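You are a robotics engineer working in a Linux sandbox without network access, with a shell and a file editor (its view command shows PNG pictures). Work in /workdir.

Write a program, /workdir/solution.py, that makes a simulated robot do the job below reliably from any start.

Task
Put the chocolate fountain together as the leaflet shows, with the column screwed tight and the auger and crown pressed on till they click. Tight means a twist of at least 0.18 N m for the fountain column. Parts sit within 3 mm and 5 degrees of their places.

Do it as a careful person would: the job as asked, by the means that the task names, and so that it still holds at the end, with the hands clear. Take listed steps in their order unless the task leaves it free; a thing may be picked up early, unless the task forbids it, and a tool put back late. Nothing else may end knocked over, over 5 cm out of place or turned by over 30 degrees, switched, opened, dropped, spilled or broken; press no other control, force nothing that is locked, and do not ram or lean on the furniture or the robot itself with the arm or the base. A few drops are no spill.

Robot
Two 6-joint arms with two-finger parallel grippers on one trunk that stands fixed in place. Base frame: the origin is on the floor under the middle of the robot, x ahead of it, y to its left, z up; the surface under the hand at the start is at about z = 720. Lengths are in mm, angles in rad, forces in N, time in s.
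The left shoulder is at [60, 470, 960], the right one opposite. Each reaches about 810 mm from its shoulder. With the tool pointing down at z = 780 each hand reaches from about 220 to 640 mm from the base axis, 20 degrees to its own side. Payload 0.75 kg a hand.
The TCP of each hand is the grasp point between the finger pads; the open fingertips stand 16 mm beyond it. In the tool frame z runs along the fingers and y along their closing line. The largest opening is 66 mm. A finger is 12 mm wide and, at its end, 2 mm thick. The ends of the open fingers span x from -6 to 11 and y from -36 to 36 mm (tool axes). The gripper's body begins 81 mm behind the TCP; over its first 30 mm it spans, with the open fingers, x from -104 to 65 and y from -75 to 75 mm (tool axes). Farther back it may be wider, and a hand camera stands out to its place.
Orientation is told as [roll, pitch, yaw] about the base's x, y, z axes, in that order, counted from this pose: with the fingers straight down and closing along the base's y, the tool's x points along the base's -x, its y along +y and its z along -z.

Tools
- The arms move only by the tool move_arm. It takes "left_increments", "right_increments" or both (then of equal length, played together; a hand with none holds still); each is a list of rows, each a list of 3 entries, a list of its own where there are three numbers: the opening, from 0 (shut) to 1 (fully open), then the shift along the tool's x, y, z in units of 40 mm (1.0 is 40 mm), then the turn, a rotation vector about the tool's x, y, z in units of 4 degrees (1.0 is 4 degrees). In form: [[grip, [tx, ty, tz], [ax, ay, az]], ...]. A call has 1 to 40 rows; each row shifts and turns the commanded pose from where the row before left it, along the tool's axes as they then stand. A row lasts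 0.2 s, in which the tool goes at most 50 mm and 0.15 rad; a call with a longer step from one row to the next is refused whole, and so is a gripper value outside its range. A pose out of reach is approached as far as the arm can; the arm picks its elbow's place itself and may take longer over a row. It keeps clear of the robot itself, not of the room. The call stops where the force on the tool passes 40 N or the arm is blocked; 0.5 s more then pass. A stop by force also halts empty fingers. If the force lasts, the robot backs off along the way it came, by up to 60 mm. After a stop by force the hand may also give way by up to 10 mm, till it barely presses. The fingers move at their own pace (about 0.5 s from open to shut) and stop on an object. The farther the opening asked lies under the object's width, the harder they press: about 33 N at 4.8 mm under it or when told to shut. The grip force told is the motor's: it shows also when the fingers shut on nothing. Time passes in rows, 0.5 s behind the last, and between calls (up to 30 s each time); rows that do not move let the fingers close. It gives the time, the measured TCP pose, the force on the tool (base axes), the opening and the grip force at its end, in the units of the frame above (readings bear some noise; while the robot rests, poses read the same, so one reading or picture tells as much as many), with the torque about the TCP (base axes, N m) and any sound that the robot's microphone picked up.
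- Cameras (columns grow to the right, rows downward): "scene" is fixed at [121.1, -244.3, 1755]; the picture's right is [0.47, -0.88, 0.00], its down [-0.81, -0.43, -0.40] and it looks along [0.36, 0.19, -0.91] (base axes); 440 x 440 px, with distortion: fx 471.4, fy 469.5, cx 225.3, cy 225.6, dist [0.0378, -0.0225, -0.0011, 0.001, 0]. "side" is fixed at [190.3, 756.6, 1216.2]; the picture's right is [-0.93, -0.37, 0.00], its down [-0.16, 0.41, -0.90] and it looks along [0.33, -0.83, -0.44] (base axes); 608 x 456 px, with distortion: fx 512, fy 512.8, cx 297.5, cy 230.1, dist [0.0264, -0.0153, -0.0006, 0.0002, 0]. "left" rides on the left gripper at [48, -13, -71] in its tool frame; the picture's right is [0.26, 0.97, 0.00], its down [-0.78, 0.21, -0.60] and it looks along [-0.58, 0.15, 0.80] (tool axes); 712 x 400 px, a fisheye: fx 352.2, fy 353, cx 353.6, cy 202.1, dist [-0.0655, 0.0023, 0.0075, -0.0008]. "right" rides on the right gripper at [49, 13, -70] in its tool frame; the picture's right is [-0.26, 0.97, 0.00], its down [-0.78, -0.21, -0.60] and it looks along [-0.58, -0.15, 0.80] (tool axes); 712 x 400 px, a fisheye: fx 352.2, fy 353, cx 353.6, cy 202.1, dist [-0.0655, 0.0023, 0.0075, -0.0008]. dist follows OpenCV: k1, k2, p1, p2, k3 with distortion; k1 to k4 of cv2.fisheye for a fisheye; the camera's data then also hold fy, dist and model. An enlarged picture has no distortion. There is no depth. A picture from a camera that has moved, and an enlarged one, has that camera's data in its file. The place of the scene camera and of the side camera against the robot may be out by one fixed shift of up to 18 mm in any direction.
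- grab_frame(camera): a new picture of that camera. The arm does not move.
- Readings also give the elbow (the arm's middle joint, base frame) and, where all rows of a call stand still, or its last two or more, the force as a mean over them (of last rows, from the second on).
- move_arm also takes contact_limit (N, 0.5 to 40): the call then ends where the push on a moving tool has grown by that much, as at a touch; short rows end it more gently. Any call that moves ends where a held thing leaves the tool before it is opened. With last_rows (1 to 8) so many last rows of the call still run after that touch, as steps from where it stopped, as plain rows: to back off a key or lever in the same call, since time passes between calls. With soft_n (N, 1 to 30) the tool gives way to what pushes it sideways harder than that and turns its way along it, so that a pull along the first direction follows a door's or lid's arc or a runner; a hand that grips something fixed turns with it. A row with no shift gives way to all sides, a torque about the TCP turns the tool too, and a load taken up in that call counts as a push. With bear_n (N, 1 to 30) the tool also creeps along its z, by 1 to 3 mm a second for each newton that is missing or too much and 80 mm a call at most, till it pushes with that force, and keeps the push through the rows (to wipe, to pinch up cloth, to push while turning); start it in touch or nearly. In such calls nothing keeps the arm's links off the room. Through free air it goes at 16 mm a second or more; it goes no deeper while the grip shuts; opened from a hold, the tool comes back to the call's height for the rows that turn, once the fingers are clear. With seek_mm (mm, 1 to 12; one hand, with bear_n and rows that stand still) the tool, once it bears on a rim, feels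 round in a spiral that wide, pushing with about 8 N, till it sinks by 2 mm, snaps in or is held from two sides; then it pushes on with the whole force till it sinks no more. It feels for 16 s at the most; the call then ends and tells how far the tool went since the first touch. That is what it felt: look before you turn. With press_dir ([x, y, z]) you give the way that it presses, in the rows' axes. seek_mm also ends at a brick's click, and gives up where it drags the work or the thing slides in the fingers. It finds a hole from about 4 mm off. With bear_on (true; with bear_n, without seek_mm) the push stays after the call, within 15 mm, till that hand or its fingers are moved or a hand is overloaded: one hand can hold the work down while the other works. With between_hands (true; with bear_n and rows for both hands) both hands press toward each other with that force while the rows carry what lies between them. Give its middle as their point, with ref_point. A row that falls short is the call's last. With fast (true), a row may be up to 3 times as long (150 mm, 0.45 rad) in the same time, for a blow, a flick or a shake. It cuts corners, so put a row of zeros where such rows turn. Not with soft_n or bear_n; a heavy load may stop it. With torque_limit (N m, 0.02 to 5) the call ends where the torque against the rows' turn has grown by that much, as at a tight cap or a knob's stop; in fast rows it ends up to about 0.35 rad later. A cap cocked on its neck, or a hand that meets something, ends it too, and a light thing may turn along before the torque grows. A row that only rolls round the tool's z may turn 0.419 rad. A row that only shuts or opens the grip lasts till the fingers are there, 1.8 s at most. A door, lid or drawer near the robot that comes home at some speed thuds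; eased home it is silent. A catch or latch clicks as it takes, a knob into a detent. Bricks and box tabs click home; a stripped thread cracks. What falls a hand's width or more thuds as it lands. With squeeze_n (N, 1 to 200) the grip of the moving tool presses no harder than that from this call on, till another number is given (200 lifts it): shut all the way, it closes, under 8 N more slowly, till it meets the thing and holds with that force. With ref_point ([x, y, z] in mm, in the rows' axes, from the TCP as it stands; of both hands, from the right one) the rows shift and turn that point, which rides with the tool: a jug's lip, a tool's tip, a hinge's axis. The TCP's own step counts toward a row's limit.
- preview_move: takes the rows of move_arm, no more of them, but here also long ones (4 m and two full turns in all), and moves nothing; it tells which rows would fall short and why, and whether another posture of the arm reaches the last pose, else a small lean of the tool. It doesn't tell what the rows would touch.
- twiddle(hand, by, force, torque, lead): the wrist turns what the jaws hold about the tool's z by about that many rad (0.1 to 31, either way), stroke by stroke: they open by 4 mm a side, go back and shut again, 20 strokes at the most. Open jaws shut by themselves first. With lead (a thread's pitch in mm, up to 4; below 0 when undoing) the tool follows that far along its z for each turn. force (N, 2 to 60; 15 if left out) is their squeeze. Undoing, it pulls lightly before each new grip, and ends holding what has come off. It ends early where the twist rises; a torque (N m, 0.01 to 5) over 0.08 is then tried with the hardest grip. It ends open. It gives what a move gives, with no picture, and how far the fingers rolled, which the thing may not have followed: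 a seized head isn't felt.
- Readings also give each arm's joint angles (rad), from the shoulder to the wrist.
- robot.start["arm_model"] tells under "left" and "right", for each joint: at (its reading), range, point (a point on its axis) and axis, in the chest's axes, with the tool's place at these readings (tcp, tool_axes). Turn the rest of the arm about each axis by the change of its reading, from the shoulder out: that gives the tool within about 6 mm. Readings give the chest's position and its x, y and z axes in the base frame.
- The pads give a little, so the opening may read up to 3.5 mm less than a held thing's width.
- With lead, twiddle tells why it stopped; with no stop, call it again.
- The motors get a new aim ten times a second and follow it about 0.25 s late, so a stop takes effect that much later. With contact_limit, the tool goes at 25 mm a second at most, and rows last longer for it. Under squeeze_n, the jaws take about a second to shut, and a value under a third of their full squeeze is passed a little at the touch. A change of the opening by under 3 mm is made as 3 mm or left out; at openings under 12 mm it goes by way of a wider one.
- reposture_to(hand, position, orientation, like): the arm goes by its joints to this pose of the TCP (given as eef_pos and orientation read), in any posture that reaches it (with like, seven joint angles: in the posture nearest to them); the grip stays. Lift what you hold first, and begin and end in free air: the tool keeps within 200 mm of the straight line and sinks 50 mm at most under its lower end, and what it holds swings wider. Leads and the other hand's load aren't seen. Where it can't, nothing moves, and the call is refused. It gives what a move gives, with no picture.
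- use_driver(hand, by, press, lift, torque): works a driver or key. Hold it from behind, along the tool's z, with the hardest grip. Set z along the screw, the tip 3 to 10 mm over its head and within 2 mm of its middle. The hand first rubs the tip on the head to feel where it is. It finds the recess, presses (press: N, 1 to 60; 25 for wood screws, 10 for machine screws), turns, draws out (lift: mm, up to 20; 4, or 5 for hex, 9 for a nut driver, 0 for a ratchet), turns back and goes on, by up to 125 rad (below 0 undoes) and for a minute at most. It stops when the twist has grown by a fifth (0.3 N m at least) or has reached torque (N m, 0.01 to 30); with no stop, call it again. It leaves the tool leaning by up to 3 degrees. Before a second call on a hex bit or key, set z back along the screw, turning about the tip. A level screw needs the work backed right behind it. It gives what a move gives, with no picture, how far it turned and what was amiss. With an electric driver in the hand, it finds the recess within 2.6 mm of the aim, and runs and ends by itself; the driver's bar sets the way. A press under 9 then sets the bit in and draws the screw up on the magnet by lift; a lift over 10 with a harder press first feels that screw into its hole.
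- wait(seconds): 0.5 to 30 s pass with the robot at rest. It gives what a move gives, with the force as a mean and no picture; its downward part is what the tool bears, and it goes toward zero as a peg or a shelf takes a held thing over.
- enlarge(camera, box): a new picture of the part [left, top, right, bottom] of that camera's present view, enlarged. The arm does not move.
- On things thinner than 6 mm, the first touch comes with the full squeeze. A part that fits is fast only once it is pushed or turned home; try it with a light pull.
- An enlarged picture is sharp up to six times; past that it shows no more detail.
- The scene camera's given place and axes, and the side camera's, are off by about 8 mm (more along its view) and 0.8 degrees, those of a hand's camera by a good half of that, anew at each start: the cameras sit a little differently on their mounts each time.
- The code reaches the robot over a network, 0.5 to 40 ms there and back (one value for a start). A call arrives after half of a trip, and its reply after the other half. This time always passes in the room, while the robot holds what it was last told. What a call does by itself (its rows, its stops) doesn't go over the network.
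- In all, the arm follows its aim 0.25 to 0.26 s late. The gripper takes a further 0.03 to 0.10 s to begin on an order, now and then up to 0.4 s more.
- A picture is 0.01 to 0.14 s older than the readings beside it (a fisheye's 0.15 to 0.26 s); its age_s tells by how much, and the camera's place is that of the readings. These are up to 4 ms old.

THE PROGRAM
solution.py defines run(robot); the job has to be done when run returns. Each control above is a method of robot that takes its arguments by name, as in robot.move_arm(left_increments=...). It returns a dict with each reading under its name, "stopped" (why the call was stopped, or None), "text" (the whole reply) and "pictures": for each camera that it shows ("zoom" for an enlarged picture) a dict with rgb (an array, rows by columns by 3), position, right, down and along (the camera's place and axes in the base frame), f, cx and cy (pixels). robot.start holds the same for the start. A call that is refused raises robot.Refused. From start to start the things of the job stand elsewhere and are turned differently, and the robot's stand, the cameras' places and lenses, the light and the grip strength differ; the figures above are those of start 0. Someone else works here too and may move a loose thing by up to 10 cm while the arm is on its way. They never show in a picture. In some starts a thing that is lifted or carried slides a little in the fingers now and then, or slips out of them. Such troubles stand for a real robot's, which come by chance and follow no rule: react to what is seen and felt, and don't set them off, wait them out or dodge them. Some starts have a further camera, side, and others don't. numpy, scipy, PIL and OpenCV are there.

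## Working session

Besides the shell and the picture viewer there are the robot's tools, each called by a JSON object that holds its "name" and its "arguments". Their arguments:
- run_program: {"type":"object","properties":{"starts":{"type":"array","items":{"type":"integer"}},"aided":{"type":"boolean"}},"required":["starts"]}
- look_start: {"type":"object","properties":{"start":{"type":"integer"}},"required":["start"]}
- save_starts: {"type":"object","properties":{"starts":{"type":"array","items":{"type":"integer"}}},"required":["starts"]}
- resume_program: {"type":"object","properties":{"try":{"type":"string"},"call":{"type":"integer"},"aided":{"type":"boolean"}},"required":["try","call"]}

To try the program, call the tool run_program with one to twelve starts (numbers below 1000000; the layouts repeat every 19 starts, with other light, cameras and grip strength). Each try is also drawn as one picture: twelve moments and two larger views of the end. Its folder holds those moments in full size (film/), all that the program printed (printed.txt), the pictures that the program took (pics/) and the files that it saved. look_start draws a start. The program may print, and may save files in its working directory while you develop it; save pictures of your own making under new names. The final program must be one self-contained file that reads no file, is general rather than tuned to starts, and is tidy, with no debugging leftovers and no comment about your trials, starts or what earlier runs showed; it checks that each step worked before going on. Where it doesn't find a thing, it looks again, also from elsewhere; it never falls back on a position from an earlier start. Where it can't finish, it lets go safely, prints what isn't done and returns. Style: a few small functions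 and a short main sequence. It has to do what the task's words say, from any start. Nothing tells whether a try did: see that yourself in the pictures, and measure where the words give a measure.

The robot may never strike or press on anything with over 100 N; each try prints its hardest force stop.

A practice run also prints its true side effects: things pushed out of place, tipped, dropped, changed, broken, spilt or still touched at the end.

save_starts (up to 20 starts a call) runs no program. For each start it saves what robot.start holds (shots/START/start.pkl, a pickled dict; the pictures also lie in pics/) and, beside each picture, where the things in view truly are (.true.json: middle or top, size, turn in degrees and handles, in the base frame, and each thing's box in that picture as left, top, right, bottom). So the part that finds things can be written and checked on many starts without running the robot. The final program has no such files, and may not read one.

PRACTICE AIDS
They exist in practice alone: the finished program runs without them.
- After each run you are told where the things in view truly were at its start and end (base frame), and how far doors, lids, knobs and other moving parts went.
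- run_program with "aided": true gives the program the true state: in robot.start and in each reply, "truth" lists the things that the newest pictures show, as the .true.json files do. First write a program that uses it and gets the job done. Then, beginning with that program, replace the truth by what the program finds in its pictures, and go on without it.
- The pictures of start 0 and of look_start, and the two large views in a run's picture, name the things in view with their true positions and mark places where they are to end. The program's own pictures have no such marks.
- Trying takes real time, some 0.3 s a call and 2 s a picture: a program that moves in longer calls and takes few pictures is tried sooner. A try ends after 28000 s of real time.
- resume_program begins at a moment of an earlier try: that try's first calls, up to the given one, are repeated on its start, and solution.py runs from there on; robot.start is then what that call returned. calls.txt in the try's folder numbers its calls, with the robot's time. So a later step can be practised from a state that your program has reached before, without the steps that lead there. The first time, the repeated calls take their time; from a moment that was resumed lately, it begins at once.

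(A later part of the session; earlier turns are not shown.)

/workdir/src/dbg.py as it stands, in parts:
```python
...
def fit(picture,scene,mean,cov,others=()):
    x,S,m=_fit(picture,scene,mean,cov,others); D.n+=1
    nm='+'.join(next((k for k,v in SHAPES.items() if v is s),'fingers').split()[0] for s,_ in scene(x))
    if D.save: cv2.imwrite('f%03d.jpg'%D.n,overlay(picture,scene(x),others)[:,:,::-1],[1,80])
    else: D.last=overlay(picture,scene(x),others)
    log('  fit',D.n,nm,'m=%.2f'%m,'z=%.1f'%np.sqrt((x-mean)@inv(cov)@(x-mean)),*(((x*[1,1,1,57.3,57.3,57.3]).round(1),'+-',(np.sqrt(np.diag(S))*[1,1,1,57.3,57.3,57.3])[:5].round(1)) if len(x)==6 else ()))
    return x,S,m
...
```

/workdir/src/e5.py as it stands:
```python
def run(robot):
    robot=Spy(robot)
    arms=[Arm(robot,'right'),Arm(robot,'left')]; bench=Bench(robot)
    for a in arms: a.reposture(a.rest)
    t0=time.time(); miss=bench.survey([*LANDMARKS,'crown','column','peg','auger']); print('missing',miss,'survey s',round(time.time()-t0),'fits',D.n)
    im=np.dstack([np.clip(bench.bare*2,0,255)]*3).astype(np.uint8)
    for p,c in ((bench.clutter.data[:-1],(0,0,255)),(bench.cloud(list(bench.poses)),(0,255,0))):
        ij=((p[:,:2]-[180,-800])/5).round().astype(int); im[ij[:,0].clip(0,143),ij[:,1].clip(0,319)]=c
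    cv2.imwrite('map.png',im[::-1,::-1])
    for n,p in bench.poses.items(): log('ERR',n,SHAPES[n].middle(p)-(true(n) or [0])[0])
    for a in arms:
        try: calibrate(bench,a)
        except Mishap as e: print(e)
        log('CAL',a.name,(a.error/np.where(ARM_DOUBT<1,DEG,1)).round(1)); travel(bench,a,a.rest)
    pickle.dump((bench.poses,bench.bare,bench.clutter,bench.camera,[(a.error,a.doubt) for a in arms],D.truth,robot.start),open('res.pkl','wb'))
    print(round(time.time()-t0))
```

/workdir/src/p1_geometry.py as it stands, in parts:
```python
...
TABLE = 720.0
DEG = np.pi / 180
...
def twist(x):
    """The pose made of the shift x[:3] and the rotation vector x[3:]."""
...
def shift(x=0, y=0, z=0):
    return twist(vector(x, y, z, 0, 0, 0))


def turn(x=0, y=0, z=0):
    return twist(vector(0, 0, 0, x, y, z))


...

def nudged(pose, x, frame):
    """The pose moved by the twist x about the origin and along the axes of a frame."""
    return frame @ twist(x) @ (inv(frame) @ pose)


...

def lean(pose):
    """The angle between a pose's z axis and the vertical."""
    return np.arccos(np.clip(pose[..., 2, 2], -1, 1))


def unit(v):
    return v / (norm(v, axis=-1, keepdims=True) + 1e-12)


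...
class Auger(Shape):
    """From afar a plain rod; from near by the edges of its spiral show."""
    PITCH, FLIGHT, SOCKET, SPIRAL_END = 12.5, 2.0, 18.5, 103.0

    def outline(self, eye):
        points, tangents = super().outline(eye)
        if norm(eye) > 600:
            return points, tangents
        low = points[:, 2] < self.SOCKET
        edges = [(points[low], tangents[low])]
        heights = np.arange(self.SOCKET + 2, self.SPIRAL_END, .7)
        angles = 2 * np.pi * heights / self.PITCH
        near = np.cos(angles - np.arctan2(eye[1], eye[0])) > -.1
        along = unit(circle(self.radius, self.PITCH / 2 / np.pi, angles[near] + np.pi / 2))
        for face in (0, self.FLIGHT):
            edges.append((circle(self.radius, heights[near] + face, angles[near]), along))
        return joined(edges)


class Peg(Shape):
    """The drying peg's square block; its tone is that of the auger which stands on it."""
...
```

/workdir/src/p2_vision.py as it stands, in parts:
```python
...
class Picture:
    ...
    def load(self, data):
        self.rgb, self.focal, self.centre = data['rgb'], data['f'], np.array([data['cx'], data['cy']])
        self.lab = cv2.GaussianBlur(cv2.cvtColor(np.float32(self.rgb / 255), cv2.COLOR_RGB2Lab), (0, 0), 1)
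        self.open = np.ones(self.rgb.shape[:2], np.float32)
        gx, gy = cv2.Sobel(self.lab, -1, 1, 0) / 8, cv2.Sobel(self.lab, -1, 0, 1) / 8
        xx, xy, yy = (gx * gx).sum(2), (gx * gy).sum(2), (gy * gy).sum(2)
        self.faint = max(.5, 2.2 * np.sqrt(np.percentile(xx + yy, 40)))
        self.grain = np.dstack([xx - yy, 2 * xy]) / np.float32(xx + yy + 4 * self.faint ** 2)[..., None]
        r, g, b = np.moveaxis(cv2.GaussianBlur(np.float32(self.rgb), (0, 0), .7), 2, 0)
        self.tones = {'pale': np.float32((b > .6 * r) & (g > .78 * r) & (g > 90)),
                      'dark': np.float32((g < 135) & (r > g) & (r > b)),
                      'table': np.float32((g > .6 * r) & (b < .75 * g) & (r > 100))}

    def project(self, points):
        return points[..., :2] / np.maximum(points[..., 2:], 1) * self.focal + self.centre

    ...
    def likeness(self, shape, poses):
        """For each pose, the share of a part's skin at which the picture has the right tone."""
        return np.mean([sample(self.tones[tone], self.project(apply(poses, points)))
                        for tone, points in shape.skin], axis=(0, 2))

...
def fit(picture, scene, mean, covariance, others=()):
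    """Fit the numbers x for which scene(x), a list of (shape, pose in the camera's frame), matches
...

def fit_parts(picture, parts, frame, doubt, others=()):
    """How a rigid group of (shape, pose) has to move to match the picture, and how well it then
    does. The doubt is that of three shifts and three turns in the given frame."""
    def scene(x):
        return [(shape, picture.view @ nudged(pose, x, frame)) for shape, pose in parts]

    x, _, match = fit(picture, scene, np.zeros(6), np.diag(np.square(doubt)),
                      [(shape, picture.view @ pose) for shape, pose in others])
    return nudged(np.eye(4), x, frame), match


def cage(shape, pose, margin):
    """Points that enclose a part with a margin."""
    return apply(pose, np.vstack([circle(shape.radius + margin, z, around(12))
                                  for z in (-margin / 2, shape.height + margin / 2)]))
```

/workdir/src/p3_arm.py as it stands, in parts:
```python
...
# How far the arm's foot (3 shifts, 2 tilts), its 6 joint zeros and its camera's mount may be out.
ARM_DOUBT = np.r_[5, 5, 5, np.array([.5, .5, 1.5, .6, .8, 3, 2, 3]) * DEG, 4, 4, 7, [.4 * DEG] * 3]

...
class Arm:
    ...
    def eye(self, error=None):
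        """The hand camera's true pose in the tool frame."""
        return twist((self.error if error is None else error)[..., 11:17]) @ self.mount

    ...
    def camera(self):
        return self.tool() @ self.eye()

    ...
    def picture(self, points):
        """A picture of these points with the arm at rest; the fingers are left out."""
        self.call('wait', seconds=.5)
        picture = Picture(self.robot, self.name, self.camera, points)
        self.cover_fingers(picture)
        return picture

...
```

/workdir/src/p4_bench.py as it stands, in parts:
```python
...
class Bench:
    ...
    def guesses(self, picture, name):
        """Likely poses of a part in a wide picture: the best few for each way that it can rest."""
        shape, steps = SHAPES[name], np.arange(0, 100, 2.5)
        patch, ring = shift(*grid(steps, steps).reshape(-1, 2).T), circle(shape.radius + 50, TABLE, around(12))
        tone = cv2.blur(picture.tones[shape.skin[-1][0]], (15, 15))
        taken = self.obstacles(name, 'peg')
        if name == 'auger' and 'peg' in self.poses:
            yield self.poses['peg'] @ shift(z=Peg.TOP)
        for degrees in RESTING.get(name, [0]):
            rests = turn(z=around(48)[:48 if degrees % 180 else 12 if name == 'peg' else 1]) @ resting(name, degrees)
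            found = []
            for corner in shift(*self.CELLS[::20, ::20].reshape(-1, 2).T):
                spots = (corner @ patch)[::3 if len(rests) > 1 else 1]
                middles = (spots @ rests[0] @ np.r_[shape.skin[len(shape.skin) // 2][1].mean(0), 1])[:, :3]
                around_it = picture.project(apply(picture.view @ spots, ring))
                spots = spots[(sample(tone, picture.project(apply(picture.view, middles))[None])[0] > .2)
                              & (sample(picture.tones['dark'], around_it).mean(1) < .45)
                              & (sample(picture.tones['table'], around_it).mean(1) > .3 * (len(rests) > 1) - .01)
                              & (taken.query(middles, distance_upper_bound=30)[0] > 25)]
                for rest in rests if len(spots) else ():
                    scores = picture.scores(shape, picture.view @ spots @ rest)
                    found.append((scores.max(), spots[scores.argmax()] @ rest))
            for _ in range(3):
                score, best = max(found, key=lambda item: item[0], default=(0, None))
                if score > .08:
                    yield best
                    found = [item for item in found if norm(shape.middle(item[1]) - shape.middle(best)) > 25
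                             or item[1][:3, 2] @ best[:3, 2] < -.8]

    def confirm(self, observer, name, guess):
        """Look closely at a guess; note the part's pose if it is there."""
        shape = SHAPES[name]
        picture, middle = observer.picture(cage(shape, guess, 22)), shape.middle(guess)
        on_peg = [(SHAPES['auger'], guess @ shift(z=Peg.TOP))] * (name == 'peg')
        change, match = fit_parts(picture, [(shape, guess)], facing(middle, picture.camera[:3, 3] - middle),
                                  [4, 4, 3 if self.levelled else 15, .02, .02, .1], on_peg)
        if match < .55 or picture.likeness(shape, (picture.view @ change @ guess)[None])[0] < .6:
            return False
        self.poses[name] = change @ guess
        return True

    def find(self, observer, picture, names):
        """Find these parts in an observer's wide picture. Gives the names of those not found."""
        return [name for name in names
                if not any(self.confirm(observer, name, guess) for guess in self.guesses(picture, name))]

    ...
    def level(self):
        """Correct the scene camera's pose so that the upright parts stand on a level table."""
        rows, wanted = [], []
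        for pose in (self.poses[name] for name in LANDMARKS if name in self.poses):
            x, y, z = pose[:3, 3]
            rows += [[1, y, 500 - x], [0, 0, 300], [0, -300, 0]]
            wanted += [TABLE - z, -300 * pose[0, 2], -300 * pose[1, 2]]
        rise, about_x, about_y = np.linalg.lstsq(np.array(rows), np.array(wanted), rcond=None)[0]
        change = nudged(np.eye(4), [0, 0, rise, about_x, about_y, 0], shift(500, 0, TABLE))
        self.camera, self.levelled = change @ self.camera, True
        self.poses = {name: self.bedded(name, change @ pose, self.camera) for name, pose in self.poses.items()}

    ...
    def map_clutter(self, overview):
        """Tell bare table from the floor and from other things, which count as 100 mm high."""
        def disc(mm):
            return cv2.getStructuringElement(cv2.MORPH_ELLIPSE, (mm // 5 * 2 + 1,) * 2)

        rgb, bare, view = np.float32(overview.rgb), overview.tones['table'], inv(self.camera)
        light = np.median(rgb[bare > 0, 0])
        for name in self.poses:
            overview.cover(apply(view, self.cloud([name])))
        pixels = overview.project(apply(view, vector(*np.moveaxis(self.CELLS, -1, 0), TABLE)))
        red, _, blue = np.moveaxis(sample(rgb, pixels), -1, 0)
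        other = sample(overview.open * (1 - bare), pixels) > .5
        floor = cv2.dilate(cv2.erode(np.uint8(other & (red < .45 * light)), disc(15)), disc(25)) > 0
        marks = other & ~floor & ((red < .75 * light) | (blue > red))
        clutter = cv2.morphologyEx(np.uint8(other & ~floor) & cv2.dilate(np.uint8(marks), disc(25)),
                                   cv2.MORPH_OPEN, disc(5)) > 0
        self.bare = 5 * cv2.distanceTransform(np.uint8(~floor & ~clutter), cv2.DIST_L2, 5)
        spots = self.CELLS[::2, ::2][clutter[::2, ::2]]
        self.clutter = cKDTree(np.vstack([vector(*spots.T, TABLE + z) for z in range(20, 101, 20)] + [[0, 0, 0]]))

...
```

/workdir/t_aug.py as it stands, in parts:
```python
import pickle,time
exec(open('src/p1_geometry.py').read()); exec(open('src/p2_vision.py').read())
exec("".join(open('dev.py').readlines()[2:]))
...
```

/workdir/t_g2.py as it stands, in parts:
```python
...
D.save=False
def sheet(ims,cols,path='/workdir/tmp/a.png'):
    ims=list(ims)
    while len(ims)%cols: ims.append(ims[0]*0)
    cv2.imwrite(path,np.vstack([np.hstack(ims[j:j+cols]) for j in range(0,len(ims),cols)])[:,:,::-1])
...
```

{"name": "run_program", "arguments": {"starts": [20,33,36], "aided": true}}

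```text
start 20: the program ran to its end; ended at 97 s after 52 calls; force stops 0; side effects: none; picture: runs/011_start20/film.png
truly, at the start (base frame, mm): fountain base middle [301.0, -310.0, 765.0], turned -104.0 degrees; fountain basin middle [321.0, -519.0, 738.0], turned -176.0 degrees; large fountain tier middle [447.0, -18.0, 735.0], turned 76.0 degrees; middle fountain tier middle [493.0, -223.0, 735.0], turned -102.0 degrees; small fountain tier middle [571.0, 109.0, 735.0], turned -119.0 degrees; fountain auger middle [574.0, -553.0, 790.0], turned 96.0 degrees; fountain column middle [498.0, -376.0, 742.0], turned 15.0 degrees; fountain crown middle [328.0, -129.0, 732.0], turned -45.0 degrees; wide stock bag middle [480.0, 352.0, 760.0], turned 75.0 degrees
truly, at the end (base frame, mm): fountain base middle [301.0, -310.0, 765.0], turned -104.0 degrees; fountain basin middle [321.0, -519.0, 738.0], turned -176.0 degrees; large fountain tier middle [447.0, -18.0, 735.0], turned 76.0 degrees; middle fountain tier middle [493.0, -223.0, 735.0], turned -102.0 degrees; small fountain tier middle [571.0, 109.0, 735.0], turned -119.0 degrees; fountain auger middle [574.0, -553.0, 790.0], turned 96.0 degrees; fountain column middle [498.0, -376.0, 742.0], turned 15.0 degrees; fountain crown middle [328.0, -129.0, 732.0], turned -45.0 degrees
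missing [] survey s 15 fits 11
76

start 33: the program ran to its end; ended at 104 s after 53 calls; force stops 0; side effects: none; picture: runs/011_start33/film.png
truly, at the start (base frame, mm): fountain base middle [476.0, 88.0, 765.0], turned -105.0 degrees; fountain basin middle [407.0, -153.0, 738.0], turned 63.0 degrees; large fountain tier middle [405.0, 356.0, 735.0], turned 87.0 degrees; middle fountain tier middle [600.0, 503.0, 735.0], turned 1.0 degrees; small fountain tier middle [651.0, 168.0, 735.0], turned 155.0 degrees; fountain auger middle [566.0, -76.0, 790.0], turned 98.0 degrees; fountain column middle [649.0, -103.0, 742.0], turned 88.0 degrees; fountain crown middle [539.0, 285.0, 732.0], turned 35.0 degrees; drying peg middle [566.0, -76.0, 733.0], turned 98.0 degrees
truly, at the end (base frame, mm): fountain base middle [476.0, 88.0, 765.0], turned -105.0 degrees; fountain basin middle [407.0, -153.0, 738.0], turned 63.0 degrees; large fountain tier middle [405.0, 356.0, 735.0], turned 87.0 degrees; middle fountain tier middle [600.0, 503.0, 735.0], turned 1.0 degrees; small fountain tier middle [651.0, 168.0, 735.0], turned 155.0 degrees; fountain auger middle [566.0, -76.0, 790.0], turned 98.0 degrees; fountain column middle [649.0, -103.0, 742.0], turned 88.0 degrees; fountain crown middle [539.0, 285.0, 732.0], turned 35.0 degrees; wide stock bag middle [384.0, 740.0, 760.0], turned 88.0 degrees
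missing [] survey s 19 fits 12
80

start 36: the program ran to its end; ended at 105 s after 56 calls; force stops 0; side effects: none; picture: runs/011_start36/film.png
truly, at the start (base frame, mm): fountain base middle [544.0, -47.0, 765.0], turned 175.0 degrees; fountain basin middle [369.0, -359.0, 738.0], turned 15.0 degrees; large fountain tier middle [363.0, 41.0, 735.0], turned 103.0 degrees; middle fountain tier middle [619.0, 116.0, 735.0], turned -13.0 degrees; small fountain tier middle [463.0, 237.0, 735.0], turned -157.0 degrees; fountain auger middle [690.0, -316.0, 790.0], turned 95.0 degrees; fountain column middle [587.0, -208.0, 742.0], turned -24.0 degrees; fountain crown middle [364.0, 237.0, 732.0], turned 179.0 degrees; drying peg middle [690.0, -316.0, 733.0], turned 95.0 degrees
truly, at the end (base frame, mm): fountain base middle [544.0, -47.0, 765.0], turned 175.0 degrees; fountain basin middle [369.0, -359.0, 738.0], turned 15.0 degrees; large fountain tier middle [363.0, 41.0, 735.0], turned 103.0 degrees; middle fountain tier middle [619.0, 116.0, 735.0], turned -13.0 degrees; small fountain tier middle [463.0, 237.0, 735.0], turned -157.0 degrees; fountain auger middle [690.0, -316.0, 790.0], turned 95.0 degrees; fountain column middle [587.0, -208.0, 742.0], turned -24.0 degrees; fountain crown middle [364.0, 237.0, 732.0], turned 179.0 degrees; tub lid middle [326.0, 743.0, 774.0], turned 130.0 degrees; food tub middle [326.0, 743.0, 746.0], turned 130.0 degrees; green tea sachet middle [365.0, 659.0, 723.0], turned 113.0 degrees
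missing [] survey s 16 fits 14
80
```

```bash
cd /workdir && cat runs/011_start33/log.txt; grep -v fit runs/011_start20/log.txt;  cat runs/011_start36/log.txt; cat > sh.py <<'EOF'
import sys,glob,cv2,numpy as np
# usage: sh.py run_dir size cols n1 n2 ... | a-b
d=glob.glob('/workdir/runs/'+sys.argv[1]+'*')[0] if not sys.argv[1].startswith('/') else sys.argv[1]; size=int(sys.argv[2]); cols=int(sys.argv[3]); ims=[]
for a in sys.argv[4:]:
    ns=range(int(a.split('-')[0]),int(a.split('-')[1])+1) if '-' in a else [int(a)]
    for n in ns:
        im=cv2.imread(f'{d}/f{n:03d}.jpg')
        if im is None: continue
        im=cv2.resize(im,(size,size),interpolation=cv2.INTER_AREA); cv2.putText(im,str(n),(4,18),0,.6,(0,0,255),2); ims.append(im)
while len(ims)%cols: ims.append(ims[0]*0)
cv2.imwrite('/workdir/tmp/a.png',np.vstack([np.hstack(ims[j:j+cols]) for j in range(0,len(ims),cols)]))
EOF
python3 sh.py 011_start33 330 5 1-20
```

```text
[4 6s]   fit 1 base m=0.96 z=1.4 [ -0.7  -3.4 -14.3   0.7  -0.3  -0.2] +- [0.1 0.2 1.8 0.5 0.7]
[5 6s]   fit 2 basin m=0.99 z=1.3 [ -2.4  -0.9 -16.8   0.2  -0.    0. ] +- [0.1 0.1 1.9 0.4 1. ]
[6 6s]   fit 3 large m=0.98 z=1.0 [ -0.6  -1.1 -14.4   0.1  -0.    0.3] +- [0.1 0.1 1.4 0.5 0.5]
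[7 6s]   fit 4 middle m=0.99 z=1.1 [ -1.8  -2.3 -13.3   0.1  -0.   -0.1] +- [0.1 0.1 1.6 0.3 0.8]
[8 6s]   fit 5 small m=0.97 z=1.3 [ -3.4  -0.3 -13.6   0.1  -0.   -0.4] +- [0.1 0.1 1.8 0.6 0.4]
[9 6s]   fit 6 crown m=1.00 z=0.8 [ -0.9  -0.3 -11.6   0.1   0.1  -0.1] +- [0.1 0.1 2.1 0.5 0.6]
[10 6s]   fit 7 column m=0.85 z=1.5 [ -1.6  -0.6 -13.7  -1.3   0.   -1.7] +- [0.1 0.1 2.  0.4 1.1]
[11 6s]   fit 8 peg m=0.74 z=0.4 [-0.1 -0.1 -2.6 -0.1  0.2  1.5] +- [0.1 0.3 8.1 1.  0.9]
[12 6s]   fit 9 auger m=0.20 z=0.3 [ 0.3 -0.6  0.8 -0.1 -0.   1.1] +- [ 0.5  0.7 11.6  1.   1.1]
[13 6s]   fit 10 auger m=0.38 z=1.3 [ -0.7   3.1 -12.3   0.1  -0.    3.5] +- [0.1 0.3 6.8 1.  1.1]
[14 6s]   fit 11 auger m=0.41 z=1.2 [  1.1  -3.6 -11.4   0.1   0.    0.3] +- [0.2 0.5 9.3 1.1 1.1]
[15 6s]   fit 12 auger m=0.60 z=1.6 [  0.5   5.  -15.5  -0.1   0.   -0.1] +- [0.1 0.3 6.2 1.1 1.1]
[15 6s] ERR base [20.2   4.19  0.  ]
[15 6s] ERR basin [21.58  4.11 -0.1 ]
[15 6s] ERR large tier [17.91  4.21  0.5 ]
[15 6s] ERR middle tier [16.53  5.06  0.5 ]
[15 6s] ERR small tier [19.63  5.8   0.5 ]
[15 6s] ERR crown [17.75  5.2   0.05]
[15 6s] ERR column [21.09  5.37 -0.07]
[15 6s] ERR peg [941.32 797.82 733.5 ]
[15 6s] ERR auger [212.22 336.04 -59.5 ]
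[18 24s]   fit 13 fingers m=1.00 z=0.9
[18 24s]   fit 14 base+basin+large+middle+small m=0.95 z=3.8
[21 29s]   fit 15 base+basin+large+middle+small m=0.96 z=2.4
[24 34s]   fit 16 base+basin+large+middle+small m=0.97 z=2.6
[27 40s]   fit 17 base+basin+large+middle+small m=0.93 z=1.3
[30 44s]   fit 18 base+basin+large+middle+small m=0.94 z=2.2
[33 53s]   fit 19 base+basin+large+middle+small m=0.93 z=1.0
[33 53s] CAL right [26.2  2.8 -0.3 -0.1 -0.3  0.1  0.3 -0.2  0.1  1.3  1.4  2.2  0.8 -3.9 -0.2  0.   0. ]
[37 69s]   fit 20 fingers m=0.98 z=2.8
[37 69s]   fit 21 base+basin+large+middle+small m=0.94 z=2.3
[40 74s]   fit 22 base+basin+large+middle+small m=0.95 z=2.6
[43 81s]   fit 23 base+basin+large+middle+small m=0.97 z=1.1
[46 86s]   fit 24 base+basin+large+middle+small m=0.96 z=1.5
[49 93s]   fit 25 base+basin+large+middle+small m=0.96 z=0.9
[52 98s]   fit 26 base+basin+large+middle+small m=0.97 z=0.8
[52 98s] CAL left [16.4 -0.5 -0.1  0.1  0.3 -0.3 -0.3 -0.1  2.4  0.1 -2.7 -7.8  3.9 10.9  0.2 -0.5  0.1]
[14 6s] ERR base [10.99  1.74 -0.  ]
[14 6s] ERR basin [12.72  1.38 -0.1 ]
[14 6s] ERR large tier [10.58  2.76  0.5 ]
[14 6s] ERR middle tier [10.64  1.95  0.5 ]
[14 6s] ERR small tier [9.47 2.91 0.5 ]
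[14 6s] ERR crown [10.28  1.34  0.05]
[14 6s] ERR column [10.82  2.16 -0.07]
[14 6s] ERR peg [ 585.88 -549.35  733.5 ]
[14 6s] ERR auger [11.95  3.54  0.  ]
[32 49s] CAL right [ 3.7 -4.2 -0.6  0.4  0.4 -1.3 -0.2 -0.5  5.  -1.7 -3.7  2.5 -1.2 -6.7  0.1 -0.1  0. ]
[51 91s] CAL left [ 8.3  0.1  1.1 -0.2  0.   0.4  0.   0.3 -0.1 -0.2  0.1 -8.1  2.  -1.  -0.3 -0.  -0.3]
[4 6s]   fit 1 base m=0.54 z=1.7 [  0.2   0.3 -26.1  -0.1   0.   -0.4] +- [0.2 0.3 2.5 1.  1. ]
[5 6s]   fit 2 base m=1.00 z=0.8 [ 1.8  1.2  5.6  0.4 -0.  -0.3] +- [0.2 0.2 2.  0.5 0.5]
[6 6s]   fit 3 basin m=1.00 z=0.6 [ 0.7  0.5  1.2  0.7 -0.1  0.7] +- [0.1 0.1 2.2 0.5 0.9]
[7 6s]   fit 4 large m=0.95 z=0.9 [1.7 0.8 5.4 0.6 0.1 1.6] +- [0.1 0.1 1.6 0.6 0.3]
[8 6s]   fit 5 middle m=0.23 z=0.9 [-1.1 -0.1 -9.6 -0.1  0.5 -2. ] +- [0.2 0.2 7.6 0.9 0.9]
[9 6s]   fit 6 middle m=0.31 z=1.8 [ 3.9  5.6 -3.7 -0.  -0.5 -0.2] +- [0.1 0.1 4.4 0.8 0.5]
[10 6s]   fit 7 middle m=0.34 z=1.1 [-1.2  3.  -9.1 -0.2  0.2 -1.5] +- [0.1 0.1 3.8 0.5 0.9]
[11 6s]   fit 8 small m=0.98 z=1.1 [1.9 1.3 9.2 0.7 0.1 0.4] +- [0.1 0.1 2.1 0.3 0.7]
[12 6s]   fit 9 crown m=0.95 z=1.2 [ 2.   2.6 10.8  0.5  0.2  0.8] +- [0.1 0.1 2.6 0.6 0.7]
[13 6s]   fit 10 column m=0.74 z=1.7 [  1.2   1.1 -20.1  -0.4  -1.   -0.5] +- [0.1 0.1 2.7 1.1 0.5]
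[14 6s]   fit 11 peg m=0.85 z=2.2 [  6.4   2.8 -11.5   0.4   0.    5.4] +- [0.1 0.2 5.  1.  1. ]
[15 6s]   fit 12 auger m=0.90 z=1.0 [-1.3 -1.   7.3  0.3 -0.4 -3.6] +- [0.1 0.1 6.4 0.5 0.8]
[17 6s]   fit 13 middle m=0.34 z=1.0 [  0.9   0.7 -13.2   0.2  -0.   -1.1] +- [0.1 0.1 4.5 0.8 0.5]
[18 6s]   fit 14 middle m=0.90 z=0.8 [ 0.5 -1.1  5.   0.7  0.  -1.3] +- [0.1 0.1 1.8 0.4 0.4]
[18 6s] ERR base [ 5.19 19.01  0.  ]
[18 6s] ERR basin [ 9.27 17.49 -0.1 ]
[18 6s] ERR large tier [ 4.33 17.45  0.5 ]
[18 6s] ERR small tier [ 1.69 18.4   0.5 ]
[18 6s] ERR crown [ 1.31 17.14  0.05]
[18 6s] ERR column [ 6.56 19.78 -0.07]
[18 6s] ERR peg [ 698.7  -294.23  733.5 ]
[18 6s] ERR auger [ 8.56 21.85 -0.  ]
[18 6s] ERR middle tier [ 3.48 20.2   0.5 ]
[21 22s]   fit 15 fingers m=0.99 z=2.3
[21 22s]   fit 16 base+basin+large+middle+small m=0.95 z=3.2
[24 26s]   fit 17 base+basin+large+middle+small m=0.96 z=2.6
[27 32s]   fit 18 base+basin+large+middle+small m=0.96 z=1.7
[30 40s]   fit 19 base+basin+large+middle+small m=0.95 z=1.6
[33 44s]   fit 20 base+basin+large+middle+small m=0.97 z=1.1
[36 53s]   fit 21 base+basin+large+middle+small m=0.92 z=0.8
[36 53s] CAL right [15.4 11.5  0.5  0.   0.   0.6 -0.   0.1  0.6  1.2 -1.6 -6.4  2.7  8.8 -0.4 -0.2 -0.2]
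[40 68s]   fit 22 fingers m=1.00 z=1.1
[40 68s]   fit 23 base+basin+large+middle+small m=0.96 z=2.6
[43 73s]   fit 24 base+basin+large+middle+small m=0.94 z=1.6
[46 78s]   fit 25 base+basin+large+middle+small m=0.97 z=1.5
[49 84s]   fit 26 base+basin+large+middle+small m=0.93 z=1.0
[52 91s]   fit 27 base+basin+large+middle+small m=0.98 z=1.1
[55 96s]   fit 28 base+basin+large+middle+small m=0.96 z=0.8
[55 96s] CAL left [-5.4 13.4  0.  -0.2  0.4  1.2 -0.2 -0.4 -1.2 -0.5  1.4  2.5  3.4  0.3 -0.2 -0.1  0.1]
```

View /workdir/tmp/a.png

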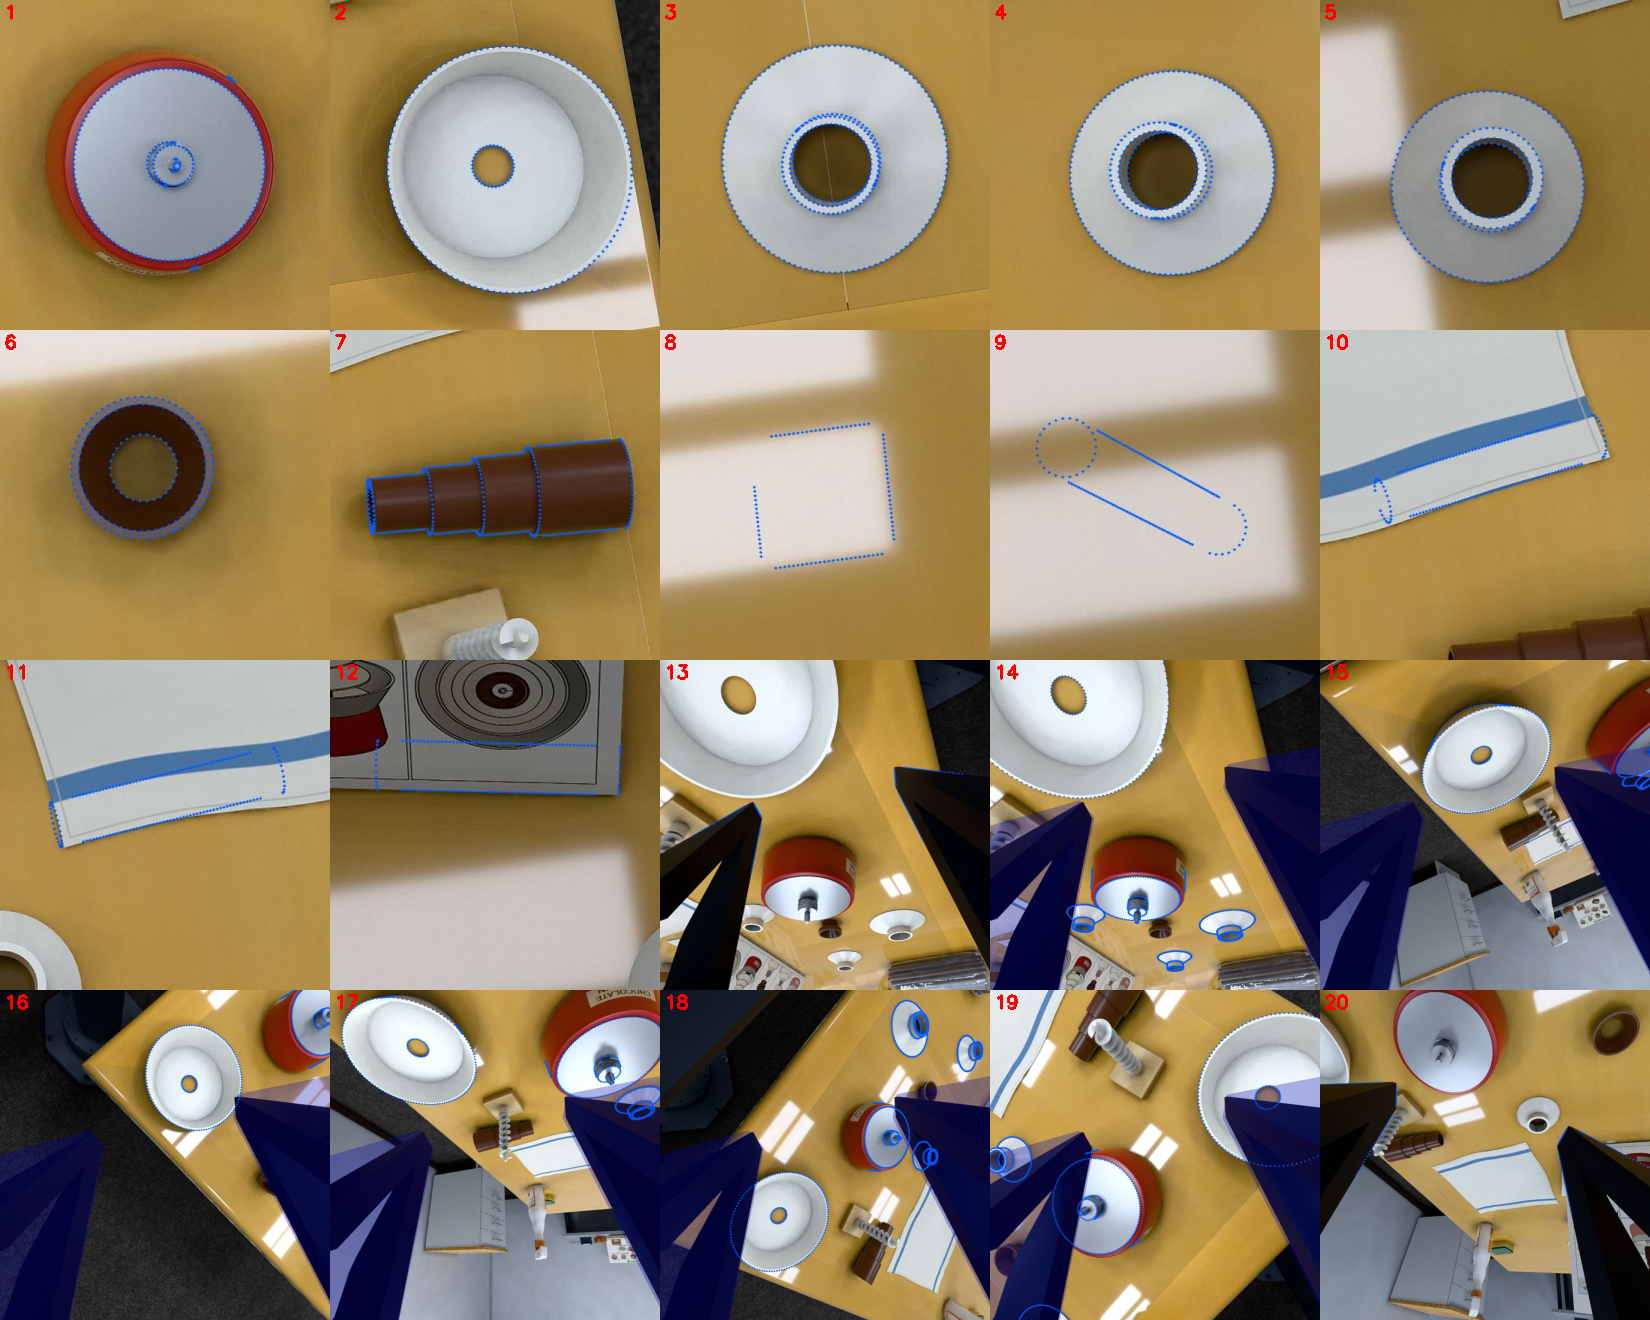

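```bash
cd /workdir && python3 - <<'EOF'
p='src/p1_geometry.py'; s=open(p).read()
i=s.index('def nudged('); j=s.index('def lean(')
s=s[:i]+'''def nudged(pose, x, pivot):
    """The pose moved by the twist x about a pivot."""
    return shift(*pivot) @ twist(x) @ (inv(shift(*pivot)) @ pose)


'''+s[j:]
s=s.replace('''    """From afar a plain rod; from near by the edges of its spiral show."""''','''    """A rod that shows its socket and the edges of its spiral."""''')
s=s.replace('''        if norm(eye) > 600:
            return points, tangents
''','')
s=s.replace("near = np.cos(angles - np.arctan2(eye[1], eye[0])) > -.1","near = (np.cos(angles - np.arctan2(eye[1], eye[0])) > -.1) | (heights > self.SPIRAL_END - self.PITCH)")
open(p,'w').write(s)

p='src/p2_vision.py'; s=open(p).read()
i=s.index('def fit_parts('); j=s.index('def cage(')
s=s[:i]+'''def fit_parts(picture, parts, pivot, doubts, others=()):
    """How a rigid group of (shape, pose) has to move to match the picture, and how well it then
    does. The doubts are twists about the pivot by which it may well be out, one a row."""
    def scene(x):
        return [(shape, picture.view @ nudged(pose, x[..., :6], pivot)
                 @ turn(z=x[..., 6] * isinstance(shape, Auger))) for shape, pose in parts]

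    x, _, match = fit(picture, scene, np.zeros(7), block_diag(doubts.T @ doubts, 2.5 ** 2),
                      [(shape, picture.view @ pose) for shape, pose in others])
    return nudged(np.eye(4), x[:6], pivot), match


'''+s[j:]
i=s.index("        self.tones = {"); j=s.index('    def project(')
s=s[:i]+'''        table = (g > .68 * r) & (b < .75 * g) & (r > 100)
        self.light = np.median(np.r_[g[table], [170] * 999])
        self.tones = {'pale': np.float32((b > .6 * r) & (g > .78 * r) & (g > .55 * self.light)),
                      'dark': np.float32((g < .75 * self.light) & (r > g) & (r > b)), 'table': np.float32(table)}

'''+s[j:]
open(p,'w').write(s)

p='src/p3_arm.py'; s=open(p).read()
s=s.replace("np.r_[5, 5, 5, np.array([.5, .5, 1.5, .6, .8, 3, 2, 3]) * DEG, 4, 4, 7,","np.r_[14, 14, 3, np.array([.5, .5, 1.5, .6, .8, 3, 2, 3]) * DEG, 5, 4, 8,")
open(p,'w').write(s)

p='src/p4_bench.py'; s=open(p).read()
s=s.replace('''        if name == 'auger' and 'peg' in self.poses:
            yield self.poses['peg'] @ shift(z=Peg.TOP)
''','''        if name == 'auger':
            yield from (peg @ shift(z=Peg.TOP) for peg in self.guesses(picture, 'peg'))
''')
i=s.index("        on_peg = ["); j=s.index('    def find(')
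s=s[:i]+'''        depth = unit(picture.camera[:3, 3] - middle) * (1 if self.levelled else 15)
        change, match = fit_parts(picture, [(shape, guess)], middle,
                                  np.vstack([np.diag([4, 4, 2, .02, .02, .1]), np.r_[depth, 0, 0, 0]]))
        if match < .68 or picture.likeness(shape, (picture.view @ change @ guess)[None])[0] < .6:
            return False
        self.poses[name] = change @ guess
        if name == 'auger' and lean(guess) < .5:
            self.poses['peg'] = change @ guess @ shift(z=-Peg.TOP)
        return True

'''+s[j:]
s=s.replace("shift(500, 0, TABLE))","[500, 0, TABLE])")
s=s.replace("        light = np.median(rgb[bare > 0, 0])\n","        light = np.median(rgb[bare > 0, 0])\n")
open(p,'w').write(s)
p='src/dbg.py'; s=open(p).read()
s=s.replace("(((x*[1,1,1,57.3,57.3,57.3]).round(1),'+-',(np.sqrt(np.diag(S))*[1,1,1,57.3,57.3,57.3])[:5].round(1)) if len(x)==6","(((x[:6]*[1,1,1,57.3,57.3,57.3]).round(1),'+-',(np.sqrt(np.diag(S))[:6]*[1,1,1,57.3,57.3,57.3])[:5].round(1)) if len(x)==7")
open(p,'w').write(s)
EOF
sed -i "s/'column','peg','auger'/'column','auger'/" src/e5.py; ./mk p1_geometry p2_vision p3_arm p4_bench dbg e5; python3 sh.py 011_start36 440 3 10 12 14
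```

```text
(no output)
```

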